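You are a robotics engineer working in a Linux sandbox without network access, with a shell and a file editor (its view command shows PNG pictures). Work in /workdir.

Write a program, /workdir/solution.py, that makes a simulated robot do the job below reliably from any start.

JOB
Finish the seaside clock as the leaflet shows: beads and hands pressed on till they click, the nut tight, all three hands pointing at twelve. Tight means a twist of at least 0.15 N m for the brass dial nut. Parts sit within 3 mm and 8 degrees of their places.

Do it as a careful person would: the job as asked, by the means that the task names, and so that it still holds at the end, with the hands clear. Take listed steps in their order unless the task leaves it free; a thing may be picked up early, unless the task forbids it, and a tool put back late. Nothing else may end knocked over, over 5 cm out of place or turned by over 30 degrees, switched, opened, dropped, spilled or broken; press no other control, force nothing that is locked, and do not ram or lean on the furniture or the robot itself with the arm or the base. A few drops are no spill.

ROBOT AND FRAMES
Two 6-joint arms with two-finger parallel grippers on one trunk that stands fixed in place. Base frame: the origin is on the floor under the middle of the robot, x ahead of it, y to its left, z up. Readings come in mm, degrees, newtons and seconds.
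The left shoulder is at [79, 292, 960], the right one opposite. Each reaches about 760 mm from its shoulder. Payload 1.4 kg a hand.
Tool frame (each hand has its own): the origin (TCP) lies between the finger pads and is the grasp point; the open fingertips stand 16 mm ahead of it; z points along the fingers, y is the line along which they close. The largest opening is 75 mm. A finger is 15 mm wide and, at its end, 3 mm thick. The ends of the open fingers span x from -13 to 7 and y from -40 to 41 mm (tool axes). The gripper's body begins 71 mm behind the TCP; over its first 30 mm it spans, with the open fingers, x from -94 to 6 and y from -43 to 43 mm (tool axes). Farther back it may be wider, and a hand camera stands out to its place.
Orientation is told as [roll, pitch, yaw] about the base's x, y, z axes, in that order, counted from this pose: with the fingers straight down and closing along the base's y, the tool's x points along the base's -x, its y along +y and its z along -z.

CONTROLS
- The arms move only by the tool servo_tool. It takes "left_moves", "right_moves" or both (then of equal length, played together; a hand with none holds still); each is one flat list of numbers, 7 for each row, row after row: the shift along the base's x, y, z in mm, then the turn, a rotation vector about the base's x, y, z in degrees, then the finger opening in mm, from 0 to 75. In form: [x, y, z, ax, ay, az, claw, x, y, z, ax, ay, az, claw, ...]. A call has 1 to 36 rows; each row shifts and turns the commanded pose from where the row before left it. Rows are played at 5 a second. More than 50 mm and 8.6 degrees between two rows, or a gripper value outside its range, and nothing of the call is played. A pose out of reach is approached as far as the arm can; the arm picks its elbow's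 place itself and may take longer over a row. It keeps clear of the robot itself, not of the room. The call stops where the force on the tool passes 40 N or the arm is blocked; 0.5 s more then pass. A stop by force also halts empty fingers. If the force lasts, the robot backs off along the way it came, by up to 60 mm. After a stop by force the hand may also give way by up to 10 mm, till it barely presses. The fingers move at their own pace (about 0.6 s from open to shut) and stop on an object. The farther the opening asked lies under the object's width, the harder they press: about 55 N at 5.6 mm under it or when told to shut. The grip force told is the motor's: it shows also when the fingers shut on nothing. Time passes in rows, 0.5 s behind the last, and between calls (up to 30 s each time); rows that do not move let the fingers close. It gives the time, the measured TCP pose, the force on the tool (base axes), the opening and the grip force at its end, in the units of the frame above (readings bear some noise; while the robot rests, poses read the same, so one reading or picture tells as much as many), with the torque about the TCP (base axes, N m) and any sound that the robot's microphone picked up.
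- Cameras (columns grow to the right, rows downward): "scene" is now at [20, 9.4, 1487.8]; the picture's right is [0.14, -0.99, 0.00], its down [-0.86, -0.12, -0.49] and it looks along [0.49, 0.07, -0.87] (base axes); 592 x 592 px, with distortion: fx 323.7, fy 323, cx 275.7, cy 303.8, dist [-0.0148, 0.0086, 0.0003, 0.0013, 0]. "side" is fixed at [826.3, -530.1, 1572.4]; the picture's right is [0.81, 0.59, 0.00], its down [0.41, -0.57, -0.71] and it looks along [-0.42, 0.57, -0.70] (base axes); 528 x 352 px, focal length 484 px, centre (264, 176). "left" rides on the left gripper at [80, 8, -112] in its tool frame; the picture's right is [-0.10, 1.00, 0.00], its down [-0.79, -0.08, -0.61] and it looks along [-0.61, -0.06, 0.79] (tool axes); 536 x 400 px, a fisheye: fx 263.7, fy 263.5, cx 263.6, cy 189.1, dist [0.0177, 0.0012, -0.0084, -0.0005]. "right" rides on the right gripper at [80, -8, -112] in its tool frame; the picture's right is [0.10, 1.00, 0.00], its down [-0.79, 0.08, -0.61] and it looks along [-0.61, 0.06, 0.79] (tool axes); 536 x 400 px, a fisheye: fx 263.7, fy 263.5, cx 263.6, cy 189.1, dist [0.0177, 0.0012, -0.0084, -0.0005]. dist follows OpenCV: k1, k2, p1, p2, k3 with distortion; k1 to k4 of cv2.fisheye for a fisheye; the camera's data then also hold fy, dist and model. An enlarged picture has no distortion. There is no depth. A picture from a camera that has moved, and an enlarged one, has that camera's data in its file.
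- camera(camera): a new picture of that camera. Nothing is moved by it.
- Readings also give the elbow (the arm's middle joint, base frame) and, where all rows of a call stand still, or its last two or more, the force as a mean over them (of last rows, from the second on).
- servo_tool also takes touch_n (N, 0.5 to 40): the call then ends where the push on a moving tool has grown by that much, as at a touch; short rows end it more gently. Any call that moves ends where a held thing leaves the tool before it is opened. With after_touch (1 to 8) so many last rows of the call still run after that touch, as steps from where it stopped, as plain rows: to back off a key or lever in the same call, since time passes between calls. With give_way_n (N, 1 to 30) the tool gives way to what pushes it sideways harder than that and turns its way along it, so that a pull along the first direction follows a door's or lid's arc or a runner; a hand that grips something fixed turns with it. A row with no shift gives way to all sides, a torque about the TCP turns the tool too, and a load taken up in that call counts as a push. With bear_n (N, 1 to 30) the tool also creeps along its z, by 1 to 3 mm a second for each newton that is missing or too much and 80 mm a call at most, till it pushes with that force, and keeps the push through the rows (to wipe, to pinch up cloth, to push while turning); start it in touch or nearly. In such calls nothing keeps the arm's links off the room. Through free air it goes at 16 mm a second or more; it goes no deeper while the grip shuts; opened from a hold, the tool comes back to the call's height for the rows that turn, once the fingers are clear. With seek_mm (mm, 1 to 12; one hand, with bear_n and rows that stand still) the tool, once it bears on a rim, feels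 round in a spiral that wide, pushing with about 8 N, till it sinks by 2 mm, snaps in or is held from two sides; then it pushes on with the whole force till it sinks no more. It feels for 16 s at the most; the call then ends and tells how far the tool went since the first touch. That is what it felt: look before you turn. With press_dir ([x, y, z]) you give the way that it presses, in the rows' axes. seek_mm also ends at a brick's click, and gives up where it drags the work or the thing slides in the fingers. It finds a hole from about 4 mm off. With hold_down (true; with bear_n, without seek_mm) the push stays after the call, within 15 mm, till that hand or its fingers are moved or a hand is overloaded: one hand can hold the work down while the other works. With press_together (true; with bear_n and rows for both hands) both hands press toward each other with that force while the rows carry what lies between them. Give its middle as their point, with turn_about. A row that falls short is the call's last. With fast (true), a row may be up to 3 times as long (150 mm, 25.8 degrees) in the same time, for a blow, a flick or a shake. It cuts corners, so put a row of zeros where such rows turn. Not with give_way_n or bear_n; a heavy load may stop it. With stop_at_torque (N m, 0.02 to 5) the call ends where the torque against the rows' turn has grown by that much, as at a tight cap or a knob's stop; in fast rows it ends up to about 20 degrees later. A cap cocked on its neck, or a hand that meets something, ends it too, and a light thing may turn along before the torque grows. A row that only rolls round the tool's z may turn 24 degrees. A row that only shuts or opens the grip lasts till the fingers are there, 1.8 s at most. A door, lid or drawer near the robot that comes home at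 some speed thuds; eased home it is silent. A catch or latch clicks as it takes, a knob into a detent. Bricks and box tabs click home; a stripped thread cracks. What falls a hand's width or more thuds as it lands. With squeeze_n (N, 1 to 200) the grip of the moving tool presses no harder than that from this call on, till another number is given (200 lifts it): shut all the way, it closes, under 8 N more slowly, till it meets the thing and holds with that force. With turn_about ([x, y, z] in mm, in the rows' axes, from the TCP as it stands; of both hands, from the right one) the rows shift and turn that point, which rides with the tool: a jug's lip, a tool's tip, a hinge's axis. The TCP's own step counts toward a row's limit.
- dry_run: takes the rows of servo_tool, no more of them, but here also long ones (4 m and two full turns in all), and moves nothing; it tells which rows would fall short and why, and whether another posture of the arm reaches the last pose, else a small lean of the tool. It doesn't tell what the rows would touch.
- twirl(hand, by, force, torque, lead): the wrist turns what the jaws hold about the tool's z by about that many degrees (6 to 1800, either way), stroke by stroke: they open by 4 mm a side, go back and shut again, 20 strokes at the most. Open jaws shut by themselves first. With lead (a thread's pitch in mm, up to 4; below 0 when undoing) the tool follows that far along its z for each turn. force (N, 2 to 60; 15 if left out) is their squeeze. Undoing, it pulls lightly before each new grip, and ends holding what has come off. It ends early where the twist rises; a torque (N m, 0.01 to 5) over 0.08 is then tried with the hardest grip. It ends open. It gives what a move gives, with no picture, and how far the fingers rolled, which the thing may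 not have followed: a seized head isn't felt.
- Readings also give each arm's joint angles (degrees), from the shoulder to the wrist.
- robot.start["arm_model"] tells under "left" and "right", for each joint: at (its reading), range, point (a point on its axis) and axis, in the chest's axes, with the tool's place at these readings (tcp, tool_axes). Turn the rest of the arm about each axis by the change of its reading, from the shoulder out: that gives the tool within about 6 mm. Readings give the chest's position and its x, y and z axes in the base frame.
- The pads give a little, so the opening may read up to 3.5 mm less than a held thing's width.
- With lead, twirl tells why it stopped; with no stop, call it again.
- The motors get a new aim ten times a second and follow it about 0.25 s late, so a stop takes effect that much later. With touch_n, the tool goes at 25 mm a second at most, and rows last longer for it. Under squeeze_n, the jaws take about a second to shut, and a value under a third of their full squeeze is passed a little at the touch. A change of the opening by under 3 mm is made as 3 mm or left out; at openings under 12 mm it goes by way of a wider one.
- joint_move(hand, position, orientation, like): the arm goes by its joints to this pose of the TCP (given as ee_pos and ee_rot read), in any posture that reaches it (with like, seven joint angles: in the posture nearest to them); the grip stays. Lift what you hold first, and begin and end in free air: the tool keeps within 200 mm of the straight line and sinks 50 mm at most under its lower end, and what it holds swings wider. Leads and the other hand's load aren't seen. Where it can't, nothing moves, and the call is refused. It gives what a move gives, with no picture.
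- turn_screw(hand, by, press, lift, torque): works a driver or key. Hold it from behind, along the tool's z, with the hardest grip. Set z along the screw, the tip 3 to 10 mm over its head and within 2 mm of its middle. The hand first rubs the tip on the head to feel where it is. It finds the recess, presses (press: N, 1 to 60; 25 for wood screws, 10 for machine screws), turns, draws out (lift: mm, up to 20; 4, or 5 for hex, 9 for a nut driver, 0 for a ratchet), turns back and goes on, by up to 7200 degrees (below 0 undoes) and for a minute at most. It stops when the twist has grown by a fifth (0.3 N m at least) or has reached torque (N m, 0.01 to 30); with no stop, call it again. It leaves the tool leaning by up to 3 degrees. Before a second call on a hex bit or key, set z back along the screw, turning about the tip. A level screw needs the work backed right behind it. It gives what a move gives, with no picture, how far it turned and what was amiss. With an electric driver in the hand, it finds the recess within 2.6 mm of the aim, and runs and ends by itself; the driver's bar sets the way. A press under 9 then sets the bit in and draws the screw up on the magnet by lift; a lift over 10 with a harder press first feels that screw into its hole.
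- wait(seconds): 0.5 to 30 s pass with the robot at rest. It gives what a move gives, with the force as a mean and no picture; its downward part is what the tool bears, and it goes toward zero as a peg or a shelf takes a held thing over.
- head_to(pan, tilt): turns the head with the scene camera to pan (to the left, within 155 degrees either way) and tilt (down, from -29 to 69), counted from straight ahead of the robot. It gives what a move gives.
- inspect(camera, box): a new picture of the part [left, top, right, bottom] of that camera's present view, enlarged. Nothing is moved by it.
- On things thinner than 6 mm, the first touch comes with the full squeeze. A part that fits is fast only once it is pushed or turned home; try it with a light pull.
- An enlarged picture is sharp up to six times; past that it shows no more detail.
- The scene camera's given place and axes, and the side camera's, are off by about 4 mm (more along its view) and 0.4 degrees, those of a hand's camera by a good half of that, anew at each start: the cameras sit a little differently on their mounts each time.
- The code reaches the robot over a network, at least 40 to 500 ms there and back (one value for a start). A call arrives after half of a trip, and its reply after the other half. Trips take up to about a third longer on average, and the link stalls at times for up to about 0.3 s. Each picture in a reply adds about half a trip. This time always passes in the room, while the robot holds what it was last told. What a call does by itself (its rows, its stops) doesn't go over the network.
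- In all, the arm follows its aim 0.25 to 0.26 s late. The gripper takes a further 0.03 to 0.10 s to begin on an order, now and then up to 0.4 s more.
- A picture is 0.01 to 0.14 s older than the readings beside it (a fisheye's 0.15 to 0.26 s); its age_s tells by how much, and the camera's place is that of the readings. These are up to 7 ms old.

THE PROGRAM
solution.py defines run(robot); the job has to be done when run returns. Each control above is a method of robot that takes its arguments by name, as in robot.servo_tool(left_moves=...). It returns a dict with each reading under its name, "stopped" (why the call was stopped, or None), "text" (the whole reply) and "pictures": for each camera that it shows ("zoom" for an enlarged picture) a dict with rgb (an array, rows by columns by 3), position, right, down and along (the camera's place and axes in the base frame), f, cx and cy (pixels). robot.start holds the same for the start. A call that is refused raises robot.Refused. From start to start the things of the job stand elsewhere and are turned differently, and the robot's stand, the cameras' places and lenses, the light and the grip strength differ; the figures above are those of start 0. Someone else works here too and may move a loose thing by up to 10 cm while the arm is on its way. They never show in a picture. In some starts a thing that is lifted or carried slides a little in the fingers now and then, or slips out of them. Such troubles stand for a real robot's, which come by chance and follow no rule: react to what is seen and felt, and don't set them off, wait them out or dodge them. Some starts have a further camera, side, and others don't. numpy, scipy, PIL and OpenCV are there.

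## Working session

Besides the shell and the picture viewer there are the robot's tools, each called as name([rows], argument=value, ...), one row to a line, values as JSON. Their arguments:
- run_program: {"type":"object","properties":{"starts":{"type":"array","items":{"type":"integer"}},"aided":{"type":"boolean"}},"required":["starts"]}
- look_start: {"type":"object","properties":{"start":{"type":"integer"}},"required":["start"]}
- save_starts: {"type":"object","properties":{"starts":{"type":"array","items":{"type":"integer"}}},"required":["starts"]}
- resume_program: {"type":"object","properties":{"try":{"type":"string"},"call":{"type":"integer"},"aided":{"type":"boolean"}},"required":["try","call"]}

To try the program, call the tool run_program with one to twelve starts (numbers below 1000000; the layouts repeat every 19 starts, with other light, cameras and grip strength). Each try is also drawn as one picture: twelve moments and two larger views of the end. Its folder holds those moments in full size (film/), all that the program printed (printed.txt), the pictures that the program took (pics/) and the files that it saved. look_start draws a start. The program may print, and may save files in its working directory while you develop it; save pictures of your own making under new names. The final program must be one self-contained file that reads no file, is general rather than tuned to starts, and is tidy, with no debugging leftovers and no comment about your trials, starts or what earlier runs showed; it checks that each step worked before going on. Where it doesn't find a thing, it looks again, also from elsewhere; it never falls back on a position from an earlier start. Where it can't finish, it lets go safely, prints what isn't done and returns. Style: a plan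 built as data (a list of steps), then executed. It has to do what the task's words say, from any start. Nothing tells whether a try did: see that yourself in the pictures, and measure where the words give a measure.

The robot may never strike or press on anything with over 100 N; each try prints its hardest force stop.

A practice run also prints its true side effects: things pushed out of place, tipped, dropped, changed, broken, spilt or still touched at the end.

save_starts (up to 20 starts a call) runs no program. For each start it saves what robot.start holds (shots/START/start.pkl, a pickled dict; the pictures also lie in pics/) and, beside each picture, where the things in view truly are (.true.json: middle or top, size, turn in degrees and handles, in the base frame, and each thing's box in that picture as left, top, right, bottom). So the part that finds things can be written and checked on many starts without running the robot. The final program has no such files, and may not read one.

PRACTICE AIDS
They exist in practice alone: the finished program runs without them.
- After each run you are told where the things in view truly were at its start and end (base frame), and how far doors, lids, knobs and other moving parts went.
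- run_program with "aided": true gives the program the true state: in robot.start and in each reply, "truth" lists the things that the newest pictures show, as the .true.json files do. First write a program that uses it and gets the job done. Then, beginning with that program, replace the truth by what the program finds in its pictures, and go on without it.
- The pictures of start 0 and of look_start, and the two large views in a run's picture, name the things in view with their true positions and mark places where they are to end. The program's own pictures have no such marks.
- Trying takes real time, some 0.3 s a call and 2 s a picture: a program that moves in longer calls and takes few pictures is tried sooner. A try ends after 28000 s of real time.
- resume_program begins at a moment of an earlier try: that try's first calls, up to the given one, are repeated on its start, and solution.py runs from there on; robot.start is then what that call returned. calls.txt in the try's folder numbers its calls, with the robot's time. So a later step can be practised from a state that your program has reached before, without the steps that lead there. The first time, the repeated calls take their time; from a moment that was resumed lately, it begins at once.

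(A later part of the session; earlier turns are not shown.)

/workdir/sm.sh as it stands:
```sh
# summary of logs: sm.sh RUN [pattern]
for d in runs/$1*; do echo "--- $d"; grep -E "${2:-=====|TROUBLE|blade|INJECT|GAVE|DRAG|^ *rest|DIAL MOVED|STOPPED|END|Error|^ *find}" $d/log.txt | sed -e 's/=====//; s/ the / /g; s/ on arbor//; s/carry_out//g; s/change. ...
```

run_program(starts=[114,116,117,119,120,122,123,124,126,127,131,132])

```text
start 114: the program ran to its end; ended at 1501 s after 1093 calls; force stops 0; side effects: none; picture: runs/024_start114/film.png
truly, at the start (base frame, mm): white dial collar middle [273.0, 404.0, 761.0], turned -82.0 degrees; red flower bead middle [407.0, -160.0, 757.0], turned -82.0 degrees; pink flower bead middle [355.0, -27.0, 757.0], turned -65.0 degrees; white flower bead middle [456.0, -44.0, 757.0], turned -82.0 degrees; yellow flower bead middle [302.0, -253.0, 746.0], turned 39.0 degrees; white flower bead middle [392.0, -53.0, 757.0], turned -82.0 degrees; pink flower bead middle [505.0, -87.0, 757.0], turned -175.0 degrees; yellow flower bead middle [522.0, -8.0, 757.0], turned 152.0 degrees; pink flower bead middle [385.0, -119.0, 757.0], turned 171.0 degrees; white flower bead middle [319.0, -129.0, 757.0], turned -80.0 degrees; yellow flower bead middle [286.0, -76.0, 757.0], turned 147.0 degrees; white flower bead middle [451.0, -212.0, 746.0], turned 70.0 degrees; pink flower bead middle [385.0, 0.0, 757.0], turned -82.0 degrees; brass dial nut middle [257.0, 253.0, 755.0], turned 163.0 degrees; hour hand middle [382.0, 444.0, 762.0], turned -82.0 degrees; minute hand middle [402.0, 381.0, 762.0], turned -82.0 degrees
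truly, at the end (base frame, mm): white dial collar middle [412.0, 154.0, 776.0], turned -162.0 degrees; red flower bead middle [489.0, 164.0, 779.0], turned -17.0 degrees; pink flower bead middle [351.0, 107.0, 779.0], turned -51.0 degrees; white flower bead middle [459.0, 93.0, 779.0], turned -54.0 degrees; yellow flower bead middle [402.0, 230.0, 779.0], turned 93.0 degrees; white flower bead middle [383.0, 82.0, 779.0], turned -66.0 degrees; pink flower bead middle [473.0, 201.0, 779.0], turned -133.0 degrees; yellow flower bead middle [423.0, 77.0, 779.0], turned -179.0 degrees; pink flower bead middle [341.0, 183.0, 779.0], turned -160.0 degrees; white flower bead middle [365.0, 215.0, 779.0], turned -39.0 degrees; yellow flower bead middle [336.0, 143.0, 779.0], turned 174.0 degrees; white flower bead middle [442.0, 225.0, 779.0], turned -115.0 degrees; pink flower bead middle [484.0, 124.0, 779.0], turned -31.0 degrees; brass dial nut middle [412.0, 154.0, 783.0], turned 162.0 degrees; hour hand middle [431.0, 156.0, 790.0], turned -82.0 degrees; minute hand middle [441.0, 158.0, 797.0], turned -82.0 degrees
The clock is finished.

start 116: the program ran to its end; ended at 1886 s after 1608 calls; force stops 0; side effects: none; picture: runs/024_start116/film.png
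truly, at the start (base frame, mm): white dial collar middle [296.0, 385.0, 761.0], turned -92.0 degrees; red flower bead middle [415.0, -274.0, 746.0], turned 156.0 degrees; pink flower bead middle [185.0, 3.0, 746.0], turned -152.0 degrees; white flower bead middle [412.0, -77.0, 757.0], turned 179.0 degrees; yellow flower bead middle [243.0, -217.0, 757.0], turned 74.0 degrees; white flower bead middle [335.0, -86.0, 757.0], turned -92.0 degrees; pink flower bead middle [405.0, -123.0, 757.0], turned -119.0 degrees; yellow flower bead middle [438.0, -35.0, 757.0], turned 44.0 degrees; pink flower bead middle [353.0, -136.0, 757.0], turned 122.0 degrees; white flower bead middle [277.0, -159.0, 757.0], turned 23.0 degrees; yellow flower bead middle [225.0, -82.0, 757.0], turned 16.0 degrees; white flower bead middle [433.0, -184.0, 757.0], turned -80.0 degrees; pink flower bead middle [322.0, -49.0, 757.0], turned 129.0 degrees; brass dial nut middle [240.0, 249.0, 755.0], turned 110.0 degrees; hour hand middle [411.0, 406.0, 762.0], turned -92.0 degrees; minute hand middle [419.0, 341.0, 762.0], turned -92.0 degrees
truly, at the end (base frame, mm): white dial collar middle [296.0, 385.0, 761.0], turned -92.0 degrees; red flower bead middle [469.0, 109.0, 779.0], turned 167.0 degrees; pink flower bead middle [185.0, 3.0, 746.0], turned -152.0 degrees; white flower bead middle [412.0, -77.0, 757.0], turned 179.0 degrees; yellow flower bead middle [394.0, 188.0, 779.0], turned 109.0 degrees; white flower bead middle [335.0, -86.0, 757.0], turned -92.0 degrees; pink flower bead middle [326.0, 152.0, 779.0], turned -88.0 degrees; yellow flower bead middle [389.0, 34.0, 779.0], turned 85.0 degrees; pink flower bead middle [324.0, 75.0, 779.0], turned 148.0 degrees; white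 flower bead middle [277.0, -159.0, 757.0], turned 23.0 degrees; yellow flower bead middle [315.0, 114.0, 779.0], turned 102.0 degrees; white flower bead middle [433.0, -184.0, 757.0], turned -80.0 degrees; pink flower bead middle [457.0, 70.0, 779.0], turned -178.0 degrees; brass dial nut middle [240.0, 249.0, 755.0], turned 110.0 degrees; hour hand middle [411.0, 406.0, 762.0], turned -92.0 degrees; minute hand middle [419.0, 340.0, 762.0], turned -92.0 degrees
Stopped: no pink bead is to be seen.
Not done: the pink bead on the pin at 11; the white bead on the pin at 2; the white bead on the pin at 4; the white bead on the pin at 8; the white bead on the pin at 10; the collar on the arbor; the nut on the arbor; the hour hand on the arbor; the minute hand on the arbor; the second hand on the arbor.

start 117: the program ran to its end; ended at 611 s after 591 calls; force stops 1, the hardest at 84 N; side effects: none; picture: runs/024_start117/film.png
truly, at the start (base frame, mm): white dial collar middle [359.0, 335.0, 761.0], turned -100.0 degrees; red flower bead middle [264.0, -252.0, 757.0], turned 49.0 degrees; pink flower bead middle [203.0, 26.0, 746.0], turned 137.0 degrees; white flower bead middle [370.0, -141.0, 757.0], turned -66.0 degrees; yellow flower bead middle [218.0, -272.0, 749.0], turned -9.0 degrees; white flower bead middle [300.0, -133.0, 757.0], turned 6.0 degrees; pink flower bead middle [421.0, -192.0, 757.0], turned -125.0 degrees; yellow flower bead middle [403.0, -95.0, 757.0], turned -100.0 degrees; pink flower bead middle [290.0, -178.0, 757.0], turned 173.0 degrees; white flower bead middle [241.0, -210.0, 757.0], turned 15.0 degrees; yellow flower bead middle [195.0, -106.0, 746.0], turned -93.0 degrees; white flower bead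 middle [375.0, -254.0, 757.0], turned -100.0 degrees; pink flower bead middle [357.0, -81.0, 757.0], turned -1.0 degrees; brass dial nut middle [270.0, 264.0, 751.0], turned 25.0 degrees; hour hand middle [476.0, 339.0, 762.0], turned -100.0 degrees; minute hand middle [474.0, 274.0, 762.0], turned -100.0 degrees
truly, at the end (base frame, mm): white dial collar middle [359.0, 335.0, 761.0], turned -100.0 degrees; red flower bead middle [490.0, 37.0, 779.0], turned 103.0 degrees; pink flower bead middle [203.0, 26.0, 746.0], turned 137.0 degrees; white flower bead middle [370.0, -141.0, 757.0], turned -66.0 degrees; yellow flower bead middle [218.0, -272.0, 749.0], turned -9.0 degrees; white flower bead middle [300.0, -133.0, 757.0], turned 6.0 degrees; pink flower bead middle [421.0, -192.0, 757.0], turned -125.0 degrees; yellow flower bead middle [401.0, -25.0, 779.0], turned -93.0 degrees; pink flower bead middle [290.0, -178.0, 757.0], turned 173.0 degrees; white flower bead middle [241.0, -210.0, 757.0], turned 17.0 degrees; yellow flower bead middle [190.0, -110.0, 746.0], turned -64.0 degrees; white flower bead middle [375.0, -254.0, 757.0], turned -100.0 degrees; pink flower bead middle [357.0, -81.0, 757.0], turned -1.0 degrees; brass dial nut middle [270.0, 264.0, 751.0], turned 24.0 degrees; hour hand middle [476.0, 339.0, 762.0], turned -100.0 degrees; minute hand middle [474.0, 274.0, 762.0], turned -100.0 degrees
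Stopped: the yellow bead cannot be got into a grip that fits.
Not done: the yellow bead on the pin at 6; the yellow bead on the pin at 9; the pink bead on the pin at 1; the pink bead on the pin at 5; the pink bead on the pin at 7; the pink bead on the pin at 11; the white bead on the pin at 2; the white bead on the pin at 4; the white bead on the pin at 8; the white bead on the pin at 10; the collar on the arbor; the nut on the arbor; the hour hand on the arbor; the minute hand on the arbor; the second hand on the arbor.

start 119: the program ran to its end; ended at 1846 s after 1647 calls; force stops 1, the hardest at 54 N; side effects: none; picture: runs/024_start119/film.png
truly, at the start (base frame, mm): white dial collar middle [451.0, 222.0, 761.0], turned -90.0 degrees; red flower bead middle [488.0, -369.0, 757.0], turned -2.0 degrees; pink flower bead middle [366.0, -223.0, 746.0], turned 100.0 degrees; white flower bead middle [619.0, -250.0, 757.0], turned -5.0 degrees; yellow flower bead middle [464.0, -436.0, 746.0], turned 108.0 degrees; white flower bead middle [504.0, -247.0, 757.0], turned -90.0 degrees; pink flower bead middle [527.0, -341.0, 757.0], turned 167.0 degrees; yellow flower bead middle [547.0, -180.0, 757.0], turned 35.0 degrees; pink flower bead middle [491.0, -327.0, 757.0], turned 26.0 degrees; white flower bead middle [419.0, -352.0, 757.0], turned -123.0 degrees; yellow flower bead middle [439.0, -247.0, 757.0], turned -90.0 degrees; white flower bead middle [598.0, -420.0, 746.0], turned 96.0 degrees; pink flower bead middle [508.0, -211.0, 757.0], turned 11.0 degrees; brass dial nut middle [388.0, 51.0, 755.0], turned 173.0 degrees; hour hand middle [565.0, 246.0, 762.0], turned -90.0 degrees; minute hand middle [575.0, 181.0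, 762.0], turned -90.0 degrees
truly, at the end (base frame, mm): white dial collar middle [550.0, -50.0, 776.0], turned -119.0 degrees; red flower bead middle [627.0, -50.0, 779.0], turned 30.0 degrees; pink flower bead middle [484.0, -88.0, 779.0], turned 128.0 degrees; white flower bead middle [589.0, -117.0, 779.0], turned 6.0 degrees; yellow flower bead middle [551.0, 27.0, 779.0], turned 157.0 degrees; white flower bead middle [512.0, -116.0, 779.0], turned -78.0 degrees; pink flower bead middle [617.0, -12.0, 779.0], turned -163.0 degrees; yellow flower bead middle [550.0, -127.0, 779.0], turned 41.0 degrees; pink flower bead middle [484.0, -11.0, 779.0], turned 61.0 degrees; white flower bead middle [512.0, 17.0, 779.0], turned -79.0 degrees; yellow flower bead middle [473.0, -50.0, 779.0], turned -68.0 degrees; white flower bead middle [589.0, 17.0, 779.0], turned 155.0 degrees; pink flower bead middle [617.0, -89.0, 779.0], turned 20.0 degrees; brass dial nut middle [550.0, -50.0, 783.0], turned 134.0 degrees; hour hand middle [570.0, -50.0, 790.0], turned -90.0 degrees; minute hand middle [580.0, -50.0, 797.0], turned -90.0 degrees
The clock is finished.

start 120: the program ran to its end; ended at 2426 s after 1456 calls; force stops 0; side effects: none; picture: runs/024_start120/film.png
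truly, at the start (base frame, mm): white dial collar middle [415.0, 283.0, 761.0], turned -91.0 degrees; red flower bead middle [445.0, -340.0, 746.0], turned -54.0 degrees; pink flower bead middle [341.0, -143.0, 757.0], turned 122.0 degrees; white flower bead middle [583.0, -168.0, 757.0], turned 175.0 degrees; yellow flower bead middle [359.0, -325.0, 757.0], turned 26.0 degrees; white flower bead middle [436.0, -177.0, 757.0], turned -83.0 degrees; pink flower bead middle [570.0, -269.0, 757.0], turned 13.0 degrees; yellow flower bead middle [578.0, -114.0, 757.0], turned 89.0 degrees; pink flower bead middle [484.0, -255.0, 757.0], turned -158.0 degrees; white flower bead middle [377.0, -248.0, 757.0], turned -171.0 degrees; yellow flower bead middle [394.0, -186.0, 757.0], turned -91.0 degrees; white flower bead middle [550.0, -309.0, 757.0], turned -178.0 degrees; pink flower bead middle [461.0, -133.0, 757.0], turned -91.0 degrees; brass dial nut middle [345.0, 77.0, 755.0], turned -176.0 degrees; hour hand middle [530.0, 305.0, 762.0], turned -91.0 degrees; minute hand middle [539.0, 240.0, 762.0], turned -91.0 degrees
truly, at the end (base frame, mm): white dial collar middle [513.0, 13.0, 776.0], turned -118.0 degrees; red flower bead middle [591.0, 11.0, 779.0], turned 86.0 degrees; pink flower bead middle [446.0, -26.0, 779.0], turned 128.0 degrees; white flower bead middle [551.0, -55.0, 779.0], turned -173.0 degrees; yellow flower bead middle [514.0, 89.0, 779.0], turned 68.0 degrees; white flower bead middle [553.0, 78.0, 779.0], turned -49.0 degrees; pink flower bead middle [581.0, 50.0, 779.0], turned 50.0 degrees; yellow flower bead middle [513.0, -65.0, 779.0], turned 111.0 degrees; pink flower bead middle [447.0, 51.0, 779.0], turned -122.0 degrees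; white flower bead middle [474.0, -54.0, 779.0], turned -147.0 degrees; yellow flower bead middle [437.0, 13.0, 779.0], turned -69.0 degrees; white flower bead middle [476.0, 79.0, 779.0], turned -132.0 degrees; pink flower bead middle [580.0, -27.0, 779.0], turned -87.0 degrees; brass dial nut middle [514.0, 12.0, 783.0], turned -170.0 degrees; hour hand middle [533.0, 12.0, 790.0], turned -91.0 degrees; minute hand middle [543.0, 12.0, 797.0], turned -90.0 degrees
The clock is finished.

start 122: the program ran to its end; ended at 1748 s after 1209 calls; force stops 0; side effects: none; picture: runs/024_start122/film.png
truly, at the start (base frame, mm): white dial collar middle [291.0, 349.0, 761.0], turned -80.0 degrees; red flower bead middle [420.0, -243.0, 757.0], turned -51.0 degrees; pink flower bead middle [304.0, -103.0, 757.0], turned 110.0 degrees; white flower bead middle [536.0, -111.0, 757.0], turned 98.0 degrees; yellow flower bead middle [474.0, -274.0, 746.0], turned -42.0 degrees; white flower bead middle [459.0, -104.0, 757.0], turned -28.0 degrees; pink flower bead middle [556.0, -166.0, 757.0], turned 70.0 degrees; yellow flower bead middle [502.0, -20.0, 757.0], turned 15.0 degrees; pink flower bead middle [471.0, -155.0, 757.0], turned -143.0 degrees; white flower bead middle [360.0, -195.0, 757.0], turned -80.0 degrees; yellow flower bead middle [292.0, -184.0, 746.0], turned 176.0 degrees; white flower bead middle [577.0, -234.0, 746.0], turned 151.0 degrees; pink flower bead middle [430.0, -28.0, 757.0], turned -26.0 degrees; brass dial nut middle [235.0, 298.0, 755.0], turned -56.0 degrees; hour hand middle [398.0, 395.0, 762.0], turned -80.0 degrees; minute hand middle [420.0, 333.0, 762.0], turned -80.0 degrees
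truly, at the end (base frame, mm): white dial collar middle [441.0, 104.0, 776.0], turned -145.0 degrees; red flower bead middle [517.0, 120.0, 779.0], turned -19.0 degrees; pink flower bead middle [384.0, 52.0, 779.0], turned 107.0 degrees; white flower bead middle [418.0, 31.0, 779.0], turned 120.0 degrees; yellow flower bead middle [366.0, 88.0, 779.0], turned 9.0 degrees; white flower bead middle [493.0, 47.0, 779.0], turned -16.0 degrees; pink flower bead middle [499.0, 155.0, 779.0], turned 102.0 degrees; yellow flower bead middle [457.0, 28.0, 779.0], turned 24.0 degrees; pink flower bead middle [368.0, 128.0, 779.0], turned -108.0 degrees; white flower bead middle [390.0, 161.0, 779.0], turned -45.0 degrees; yellow flower bead middle [425.0, 179.0, 779.0], turned -143.0 degrees; white flower bead middle [465.0, 177.0, 779.0], turned -43.0 degrees; pink flower bead middle [515.0, 80.0, 779.0], turned 23.0 degrees; brass dial nut middle [441.0, 104.0, 783.0], turned -143.0 degrees; hour hand middle [460.0, 108.0, 790.0], turned -78.0 degrees; minute hand middle [470.0, 110.0, 797.0], turned -77.0 degrees
The clock is finished.

start 123: the program ran to its end; ended at 1629 s after 1214 calls; force stops 0; side effects: none; picture: runs/024_start123/film.png
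truly, at the start (base frame, mm): white dial collar middle [311.0, 289.0, 761.0], turned -78.0 degrees; red flower bead middle [529.0, -338.0, 746.0], turned 176.0 degrees; pink flower bead middle [359.0, -146.0, 757.0], turned -55.0 degrees; white flower bead middle [569.0, -137.0, 757.0], turned 96.0 degrees; yellow flower bead middle [380.0, -309.0, 757.0], turned 116.0 degrees; white flower bead middle [463.0, -158.0, 757.0], turned -78.0 degrees; pink flower bead middle [538.0, -211.0, 757.0], turned 139.0 degrees; yellow flower bead middle [530.0, -62.0, 757.0], turned 87.0 degrees; pink flower bead middle [474.0, -210.0, 757.0], turned -78.0 degrees; white flower bead middle [398.0, -239.0, 757.0], turned 69.0 degrees; yellow flower bead middle [332.0, -201.0, 746.0], turned 131.0 degrees; white flower bead middle [568.0, -311.0, 746.0], turned -159.0 degrees; pink flower bead middle [471.0, -110.0, 757.0], turned 58.0 degrees; brass dial nut middle [367.0, 163.0, 755.0], turned 133.0 degrees; hour hand middle [417.0, 338.0, 762.0], turned -78.0 degrees; minute hand middle [441.0, 276.0, 762.0], turned -78.0 degrees
truly, at the end (base frame, mm): white dial collar middle [469.0, 49.0, 776.0], turned -106.0 degrees; red flower bead middle [545.0, 64.0, 779.0], turned -145.0 degrees; pink flower bead middle [527.0, 100.0, 779.0], turned -8.0 degrees; white flower bead middle [521.0, -9.0, 779.0], turned 109.0 degrees; yellow flower bead middle [453.0, 123.0, 779.0], turned 163.0 degrees; white flower bead middle [446.0, -25.0, 779.0], turned -65.0 degrees; pink flower bead middle [396.0, 72.0, 779.0], turned 175.0 degrees; yellow flower bead middle [486.0, -27.0, 779.0], turned 94.0 degrees; pink flower bead middle [412.0, -3.0, 779.0], turned -51.0 degrees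; white flower bead middle [418.0, 105.0, 779.0], turned 107.0 degrees; yellow flower bead middle [394.0, 32.0, 779.0], turned 167.0 degrees; white flower bead middle [493.0, 121.0, 779.0], turned 78.0 degrees; pink flower bead middle [543.0, 25.0, 779.0], turned 66.0 degrees; brass dial nut middle [470.0, 48.0, 783.0], turned 125.0 degrees; hour hand middle [488.0, 52.0, 790.0], turned -77.0 degrees; minute hand middle [498.0, 54.0, 797.0], turned -78.0 degrees
The clock is finished.

start 124: the program ran to its end; ended at 1688 s after 1112 calls; force stops 0; side effects: none; picture: runs/024_start124/film.png
truly, at the start (base frame, mm): white dial collar middle [319.0, 275.0, 761.0], turned -91.0 degrees; red flower bead middle [346.0, -353.0, 746.0], turned 82.0 degrees; pink flower bead middle [321.0, -137.0, 757.0], turned 27.0 degrees; white flower bead middle [462.0, -193.0, 757.0], turned -70.0 degrees; yellow flower bead middle [296.0, -318.0, 757.0], turned -53.0 degrees; white flower bead middle [365.0, -195.0, 757.0], turned -91.0 degrees; pink flower bead middle [472.0, -275.0, 757.0], turned -7.0 degrees; yellow flower bead middle [431.0, -143.0, 757.0], turned -91.0 degrees; pink flower bead middle [364.0, -249.0, 757.0], turned -91.0 degrees; white flower bead middle [329.0, -254.0, 757.0], turned -12.0 degrees; yellow flower bead middle [232.0, -179.0, 751.0], turned -123.0 degrees; white flower bead middle [404.0, -362.0, 746.0], turned 80.0 degrees; pink flower bead middle [379.0, -146.0, 757.0], turned -75.0 degrees; brass dial nut middle [339.0, 212.0, 755.0], turned 7.0 degrees; hour hand middle [434.0, 297.0, 762.0], turned -91.0 degrees; minute hand middle [443.0, 232.0, 762.0], turned -91.0 degrees
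truly, at the end (base frame, mm): white dial collar middle [417.0, 2.0, 776.0], turned -121.0 degrees; red flower bead middle [494.0, 2.0, 779.0], turned 94.0 degrees; pink flower bead middle [351.0, -37.0, 779.0], turned 38.0 degrees; white flower bead middle [456.0, -65.0, 779.0], turned -52.0 degrees; yellow flower bead middle [340.0, 2.0, 779.0], turned 14.0 degrees; white flower bead middle [379.0, -65.0, 779.0], turned -72.0 degrees; pink flower bead middle [484.0, 41.0, 779.0], turned 13.0 degrees; yellow flower bead middle [417.0, -75.0, 779.0], turned -81.0 degrees; pink flower bead middle [350.0, 40.0, 779.0], turned -50.0 degrees; white flower bead middle [378.0, 68.0, 779.0], turned 27.0 degrees; yellow flower bead middle [417.0, 79.0, 779.0], turned -149.0 degrees; white flower bead middle [455.0, 69.0, 779.0], turned 134.0 degrees; pink flower bead middle [484.0, -36.0, 779.0], turned -97.0 degrees; brass dial nut middle [417.0, 2.0, 783.0], turned -14.0 degrees; hour hand middle [436.0, 2.0, 790.0], turned -91.0 degrees; minute hand middle [446.0, 2.0, 797.0], turned -89.0 degrees
The clock is finished.

start 126: the program ran to its end; ended at 2109 s after 1349 calls; force stops 0; side effects: none; picture: runs/024_start126/film.png
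truly, at the start (base frame, mm): white dial collar middle [270.0, 432.0, 761.0], turned -81.0 degrees; red flower bead middle [453.0, -185.0, 746.0], turned 78.0 degrees; pink flower bead middle [355.0, 30.0, 757.0], turned -19.0 degrees; white flower bead middle [488.0, -25.0, 757.0], turned 167.0 degrees; yellow flower bead middle [341.0, -207.0, 746.0], turned -24.0 degrees; white flower bead middle [403.0, -2.0, 757.0], turned 165.0 degrees; pink flower bead middle [460.0, -102.0, 757.0], turned 7.0 degrees; yellow flower bead middle [519.0, 42.0, 757.0], turned 69.0 degrees; pink flower bead middle [407.0, -75.0, 757.0], turned -81.0 degrees; white flower bead middle [293.0, -106.0, 757.0], turned -25.0 degrees; yellow flower bead middle [371.0, -32.0, 757.0], turned -143.0 degrees; white flower bead middle [394.0, -193.0, 746.0], turned 8.0 degrees; pink flower bead middle [390.0, 31.0, 757.0], turned -81.0 degrees; brass dial nut middle [332.0, 292.0, 755.0], turned -83.0 degrees; hour hand middle [378.0, 475.0, 762.0], turned -81.0 degrees; minute hand middle [399.0, 413.0, 762.0], turned -81.0 degrees
truly, at the end (base frame, mm): white dial collar middle [413.0, 184.0, 776.0], turned -162.0 degrees; red flower bead middle [490.0, 195.0, 779.0], turned 115.0 degrees; pink flower bead middle [354.0, 135.0, 779.0], turned -6.0 degrees; white flower bead middle [386.0, 111.0, 779.0], turned 174.0 degrees; yellow flower bead middle [402.0, 259.0, 779.0], turned 28.0 degrees; white flower bead middle [462.0, 123.0, 779.0], turned -163.0 degrees; pink flower bead middle [342.0, 211.0, 779.0], turned 36.0 degrees; yellow flower bead middle [426.0, 107.0, 779.0], turned 27.0 degrees; pink flower bead middle [474.0, 232.0, 779.0], turned -42.0 degrees; white flower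 bead middle [365.0, 243.0, 779.0], turned 21.0 degrees; yellow flower bead middle [338.0, 171.0, 779.0], turned -121.0 degrees; white flower bead middle [441.0, 255.0, 779.0], turned 58.0 degrees; pink flower bead middle [486.0, 156.0, 779.0], turned -31.0 degrees; brass dial nut middle [414.0, 183.0, 783.0], turned -86.0 degrees; hour hand middle [433.0, 186.0, 790.0], turned -81.0 degrees; minute hand middle [443.0, 188.0, 797.0], turned -80.0 degrees
The clock is finished.

start 127: the program ran to its end; ended at 1736 s after 1424 calls; force stops 0; side effects: none; picture: runs/024_start127/film.png
truly, at the start (base frame, mm): white dial collar middle [370.0, 373.0, 761.0], turned -85.0 degrees; red flower bead middle [444.0, -247.0, 746.0], turned 173.0 degrees; pink flower bead middle [380.0, -65.0, 757.0], turned 67.0 degrees; white flower bead middle [534.0, -99.0, 757.0], turned -110.0 degrees; yellow flower bead middle [376.0, -233.0, 757.0], turned 65.0 degrees; white flower bead middle [468.0, -89.0, 757.0], turned -85.0 degrees; pink flower bead middle [533.0, -202.0, 757.0], turned -102.0 degrees; yellow flower bead middle [617.0, -21.0, 757.0], turned -29.0 degrees; pink flower bead middle [473.0, -142.0, 757.0], turned -85.0 degrees; white flower bead middle [371.0, -154.0, 757.0], turned 104.0 degrees; yellow flower bead middle [396.0, -105.0, 757.0], turned 123.0 degrees; white flower bead middle [594.0, -256.0, 746.0], turned 43.0 degrees; pink flower bead middle [455.0, -52.0, 757.0], turned 167.0 degrees; brass dial nut middle [338.0, 215.0, 755.0], turned -121.0 degrees; hour hand middle [482.0, 409.0, 762.0], turned -85.0 degrees; minute hand middle [498.0, 345.0, 762.0], turned -85.0 degrees
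truly, at the end (base frame, mm): white dial collar middle [498.0, 115.0, 776.0], turned -124.0 degrees; red flower bead middle [575.0, 122.0, 779.0], turned -33.0 degrees; pink flower bead middle [436.0, 69.0, 779.0], turned 85.0 degrees; white flower bead middle [466.0, 44.0, 779.0], turned -93.0 degrees; yellow flower bead middle [491.0, 191.0, 779.0], turned 111.0 degrees; white flower bead middle [543.0, 52.0, 779.0], turned -68.0 degrees; pink flower bead middle [561.0, 159.0, 779.0], turned -26.0 degrees; yellow flower bead middle [506.0, 38.0, 779.0], turned -2.0 degrees; pink flower bead middle [428.0, 146.0, 779.0], turned -54.0 degrees; white flower bead middle [453.0, 177.0, 779.0], turned 141.0 degrees; yellow flower bead middle [422.0, 107.0, 779.0], turned 144.0 degrees; white flower bead middle [530.0, 184.0, 779.0], turned 126.0 degrees; pink flower bead middle [568.0, 82.0, 779.0], turned -161.0 degrees; brass dial nut middle [498.0, 114.0, 783.0], turned -135.0 degrees; hour hand middle [517.0, 116.0, 790.0], turned -84.0 degrees; minute hand middle [527.0, 118.0, 797.0], turned -83.0 degrees
The clock is finished.

start 131: the program ran to its end; ended at 1561 s after 1192 calls; force stops 0; side effects: none; picture: runs/024_start131/film.png
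truly, at the start (base frame, mm): white dial collar middle [379.0, 342.0, 761.0], turned -85.0 degrees; red flower bead middle [462.0, -210.0, 757.0], turned -64.0 degrees; pink flower bead middle [333.0, -74.0, 746.0], turned 103.0 degrees; white flower bead middle [601.0, -113.0, 757.0], turned 0.0 degrees; yellow flower bead middle [476.0, -302.0, 746.0], turned -152.0 degrees; white flower bead middle [477.0, -120.0, 757.0], turned -85.0 degrees; pink flower bead middle [614.0, -174.0, 757.0], turned -6.0 degrees; yellow flower bead middle [537.0, -60.0, 757.0], turned -85.0 degrees; pink flower bead middle [499.0, -152.0, 757.0], turned -61.0 degrees; white flower bead middle [387.0, -196.0, 757.0], turned -58.0 degrees; yellow flower bead middle [363.0, -134.0, 757.0], turned -99.0 degrees; white flower bead middle [578.0, -277.0, 746.0], turned 87.0 degrees; pink flower bead middle [428.0, -90.0, 757.0], turned 16.0 degrees; brass dial nut middle [368.0, 237.0, 755.0], turned -2.0 degrees; hour hand middle [490.0, 378.0, 762.0], turned -85.0 degrees; minute hand middle [506.0, 314.0, 762.0], turned -85.0 degrees
truly, at the end (base frame, mm): white dial collar middle [509.0, 84.0, 776.0], turned -114.0 degrees; red flower bead middle [586.0, 91.0, 779.0], turned 5.0 degrees; pink flower bead middle [446.0, 40.0, 779.0], turned 137.0 degrees; white flower bead middle [477.0, 14.0, 779.0], turned 16.0 degrees; yellow flower bead middle [503.0, 161.0, 779.0], turned -91.0 degrees; white flower bead middle [554.0, 21.0, 779.0], turned -77.0 degrees; pink flower bead middle [572.0, 128.0, 779.0], turned 51.0 degrees; yellow flower bead middle [516.0, 7.0, 779.0], turned -79.0 degrees; pink flower bead middle [440.0, 116.0, 779.0], turned -32.0 degrees; white flower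 bead middle [465.0, 147.0, 779.0], turned -23.0 degrees; yellow flower bead middle [433.0, 77.0, 779.0], turned -82.0 degrees; white flower bead middle [542.0, 154.0, 779.0], turned 139.0 degrees; pink flower bead middle [579.0, 51.0, 779.0], turned 52.0 degrees; brass dial nut middle [509.0, 84.0, 783.0], turned -26.0 degrees; hour hand middle [528.0, 86.0, 790.0], turned -85.0 degrees; minute hand middle [539.0, 87.0, 797.0], turned -85.0 degrees
The clock is finished.

start 132: the program ran to its end; ended at 2315 s after 1734 calls; force stops 0; side effects: none; picture: runs/024_start132/film.png
truly, at the start (base frame, mm): white dial collar middle [421.0, 348.0, 761.0], turned -87.0 degrees; red flower bead middle [538.0, -215.0, 757.0], turned 27.0 degrees; pink flower bead middle [462.0, -42.0, 757.0], turned 102.0 degrees; white flower bead middle [608.0, -131.0, 757.0], turned 109.0 degrees; yellow flower bead middle [423.0, -293.0, 746.0], turned -106.0 degrees; white flower bead middle [504.0, -117.0, 757.0], turned -87.0 degrees; pink flower bead middle [587.0, -169.0, 757.0], turned -85.0 degrees; yellow flower bead middle [600.0, -46.0, 757.0], turned 29.0 degrees; pink flower bead middle [495.0, -168.0, 757.0], turned 118.0 degrees; white flower bead middle [441.0, -194.0, 757.0], turned -99.0 degrees; yellow flower bead middle [439.0, -121.0, 757.0], turned -87.0 degrees; white flower bead middle [618.0, -292.0, 746.0], turned 60.0 degrees; pink flower bead middle [501.0, -63.0, 757.0], turned -87.0 degrees; brass dial nut middle [451.0, 293.0, 755.0], turned -26.0 degrees; hour hand middle [533.0, 380.0, 762.0], turned -87.0 degrees; minute hand middle [548.0, 315.0, 762.0], turned -87.0 degrees
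truly, at the end (base frame, mm): white dial collar middle [540.0, 85.0, 776.0], turned -113.0 degrees; red flower bead middle [618.0, 90.0, 779.0], turned 82.0 degrees; pink flower bead middle [477.0, 43.0, 779.0], turned 108.0 degrees; white flower bead middle [506.0, 17.0, 779.0], turned 125.0 degrees; yellow flower bead middle [537.0, 162.0, 779.0], turned -43.0 degrees; white flower bead middle [583.0, 21.0, 779.0], turned -80.0 degrees; pink flower bead middle [605.0, 128.0, 779.0], turned -37.0 degrees; yellow flower bead middle [545.0, 8.0, 779.0], turned 38.0 degrees; pink flower bead middle [472.0, 120.0, 779.0], turned 148.0 degrees; white flower bead middle [576.0, 154.0, 779.0], turned -48.0 degrees; yellow flower bead middle [464.0, 81.0, 779.0], turned -69.0 degrees; white flower bead middle [499.0, 150.0, 779.0], turned 106.0 degrees; pink flower bead middle [610.0, 51.0, 779.0], turned -72.0 degrees; brass dial nut middle [541.0, 85.0, 783.0], turned -53.0 degrees; hour hand middle [560.0, 86.0, 790.0], turned -87.0 degrees; minute hand middle [570.0, 87.0, 797.0], turned -86.0 degrees
The clock is finished.
```

```bash
cd /workdir; cp -r src src_024; sh sm.sh 024 'TROUBLE|DRAG|DIAL MOVED|STOPPED|HELD UP|HEARD (a t|.*crack)|twist|END' 135 1000 | sed 's/stopped in row//g'; cat runs/024*/log.txt | grep -o "HEARD.*" | sed 's/[0-9.]\+/N/g' | sort | uniq -c
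```

```text
--- runs/024_start114
TROUBLE prepare left camera does not show fingertips | call 13 pic 5 | prepare measure_mount;STOPPED  34 (left): torque grew by amount asked; commanded pose is now measured one;twist 0.34;END call 1093 cpu 80;

--- runs/024_start116
settle False 5 [-0.3 2.3 1.8] HELD UP;settle False 5 [-1. 2.4 3.3] HELD UP;settle False 4 [-1. 2.4 3.7] HELD UP;TROUBLE no pink bead is to be seen | call 591 pic 188 | fetch find;TROUBLE no pink bead is to be seen | call 734 pic 239 | fetch find;TROUBLE no pink bead is to be seen | call 877 pic 290 | fetch find;TROUBLE no pink bead is to be seen | call 1020 pic 341 | fetch find;TROUBLE no pink bead is to be seen | call 1163 pic 392 | fetch find;TROUBLE no pink bead is to be seen | call 1306 pic 443 | fetch find;TROUBLE no pink bead is to be seen | call 1449 pic 494 | fetch find;TROUBLE no pink bead is to be seen | call 1592 pic 545 | fetch find;END call 1608 cpu 647;

--- runs/024_start117
TROUBLE yellow bead is not where it was | call 177 pic 71 | fetch pick gauge;settle False 3 [-1.5 0.1 4.3] HELD UP;TROUBLE yellow bead is not where it was | call 215 pic 89 | fetch pick gauge;TROUBLE yellow bead is not where it was | call 251 pic 106 | fetch pick gauge;settle False 4 [-0.5 -0.5 3.3] HELD UP;STOPPED  2 (right): force on tool passed its limit at 84 N (the readings are from after stop); commanded pose is now meas;TROUBLE right arm was stopped:  2 (right): force on tool passed its limit at 84 N (the readings are from after stop); c |;settle False 5 [ 0.2 -5.4 3.7] HELD UP;settle False 5 [-0.2 -4.3 3.7] HELD UP;settle False 3 [-0.6 -6.2 5.1] HELD UP;settle False 3 [-1.1 -5.4 5.8] HELD UP;TROUBLE fingers did not shut on yellow bead | call 363 pic 159 | fetch pick shut_on;TROUBLE yellow bead is not where it was |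 call 425 pic 192 | fetch pick gauge;TROUBLE yellow bead cannot be got into a grip that fits | call 512 pic 221 | fetch;TROUBLE yellow bea

--- runs/024_start119
settle False 3 [6.5 4.2 7.5] HELD UP;settle False 2 [8.1 4.7 9. ] HELD UP;settle False 2 [ 3.2 1.6 -8.5] HELD UP;settle False 2 [ 1.5 1.1 -9.7] HELD UP;settle False 3 [ 1.8 1. -6. ] HELD UP;settle False 4 [ 0. -0.3 -4.9] HELD UP;TROUBLE fingers do not get round nut | call 982 pic 298 | screw take_again;STOPPED  7 (right): torque grew by amount asked; commanded pose is now measured one;twist 0.43;settle False 2 [-0.8 1.1 -1.6] HELD UP;TROUBLE left arm was stopped: left out of reach, approached as far as arm can | call 1451 pic 424 | thread settle drive _send;STOPPED  4 (left): force on tool passed its limit at 54 N (the readings are from after stop); commanded pose is now measu;TROUBLE left arm was stopped:  4 (left): force on tool passed its limit at 54 N (the readings are from after stop); com |;settle False 4 [ 7.5 -6.3 15.3] HELD UP;settle False 2 [ 7.6 -6.8 15.9] HELD UP;settle False 4 [ 2.4 -1.6 -4.1] HELD UP;settle False 2 [ 1.4 -0.6 -5.7

--- runs/024_start120
settle False 4 [1.3 1.4 4.7] HELD UP;settle False 7 [-0.5 -0.4 1.7] HELD UP;settle False 8 [6.1 4.3 6. ] HELD UP;settle False 5 [ 3.1 2. -3.2] HELD UP;settle False 5 [ 0.1 -0.3 -7.9] HELD UP;settle False 3 [ 3.2 2.5 -0.8] HELD UP;settle False 3 [ 3.3 1.9 -2.8] HELD UP;settle False 3 [ 3.7 2.4 -3.7] HELD UP;settle False 2 [ 4.6 2.5 -3.1] HELD UP;settle False 9 [-4.4 -3. -1.2] HELD UP;TROUBLE pink bead does not go over pin at 11 | call 610 pic 195 | thread;settle False 2 [ 1.8 1.5 -3.8] HELD UP;settle False 3 [-0.1 0.1 -4. ] HELD UP;settle False 7 [ 5.8 -4.2 9.5] HELD UP;settle False 6 [ 1.5 -1.6 8.3] HELD UP;STOPPED  8 (left): torque grew by amount asked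; commanded pose is now measured one;twist 0.15;STOPPED  3 (left): torque grew by amount asked; commanded pose is now measured one;twist 0.41;END call 1456 cpu 96;

--- runs/024_start122
STOPPED  36 (left): torque grew by amount asked; commanded pose is now measured one;twist 0.35;END call 1209 cpu 84;

--- runs/024_start123
settle False 5 [-1.1 -0.2 -2.6] HELD UP;STOPPED  34 (left): torque grew by amount asked; commanded pose is now measured one;twist 0.41;END call 1214 cpu 87;

--- runs/024_start124
STOPPED  7 (left): torque grew by amount asked; commanded pose is now measured one;twist 0.35;END call 1112 cpu 85;

--- runs/024_start126
STOPPED  35 (left): torque grew by amount asked; commanded pose is now measured one;twist 0.41;settle False 2 [ 6.4 -0.5 -11.3] HELD UP;settle False 2 [ 5.7 0.1 -8. ] HELD UP;TROUBLE second does not click | call 1274 pic 416 | thread;END call 1349 cpu 103;

--- runs/024_start127
settle False 4 [-2.4 0.8 1.1] HELD UP;STOPPED  35 (left): torque grew by amount asked; commanded pose is now measured one;twist 0.35;END call 1424 cpu 82;

--- runs/024_start131
settle False 4 [-0.8 -0.8 -6.6] HELD UP;settle False 3 [-1.5 -1.4 -3.1] HELD UP;settle False 11 [-1. -2. -2.7] HELD UP;TROUBLE collar does not sit | call 786 pic 258 | seated;STOPPED  15 (left): torque grew by amount asked; commanded pose is now measured one;twist 0.52;END call 1192 cpu 86;

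--- runs/024_start132
STOPPED  16 (right): held thing left tool; commanded pose is now measured one;TROUBLE part slipped from right | call 611 pic 178 | fetch put_down travel trace _send;settle False 9 [-1.2 -0.4 -4.1] HELD UP;settle False 4 [1.9 1.2 1.4] HELD UP;TROUBLE dial is not where it was | call 987 pic 289 | thread sight;settle False 9 [ 3.1 -1.3 6.6] HELD UP;settle False 4 [ 6.7 -2.2 12.7] HELD UP;settle False 3 [ 3.8 -1.1 9.5] HELD UP;settle False 3 [ 5.7 -2.2 15.4] HELD UP;TROUBLE fingers do not get round nut | call 1413 pic 406 | screw take_again;STOPPED  7 (left): torque grew by amount asked; commanded pose is now measured one;twist 0.49;END call 1734 cpu 106;

    159 HEARD snap
```

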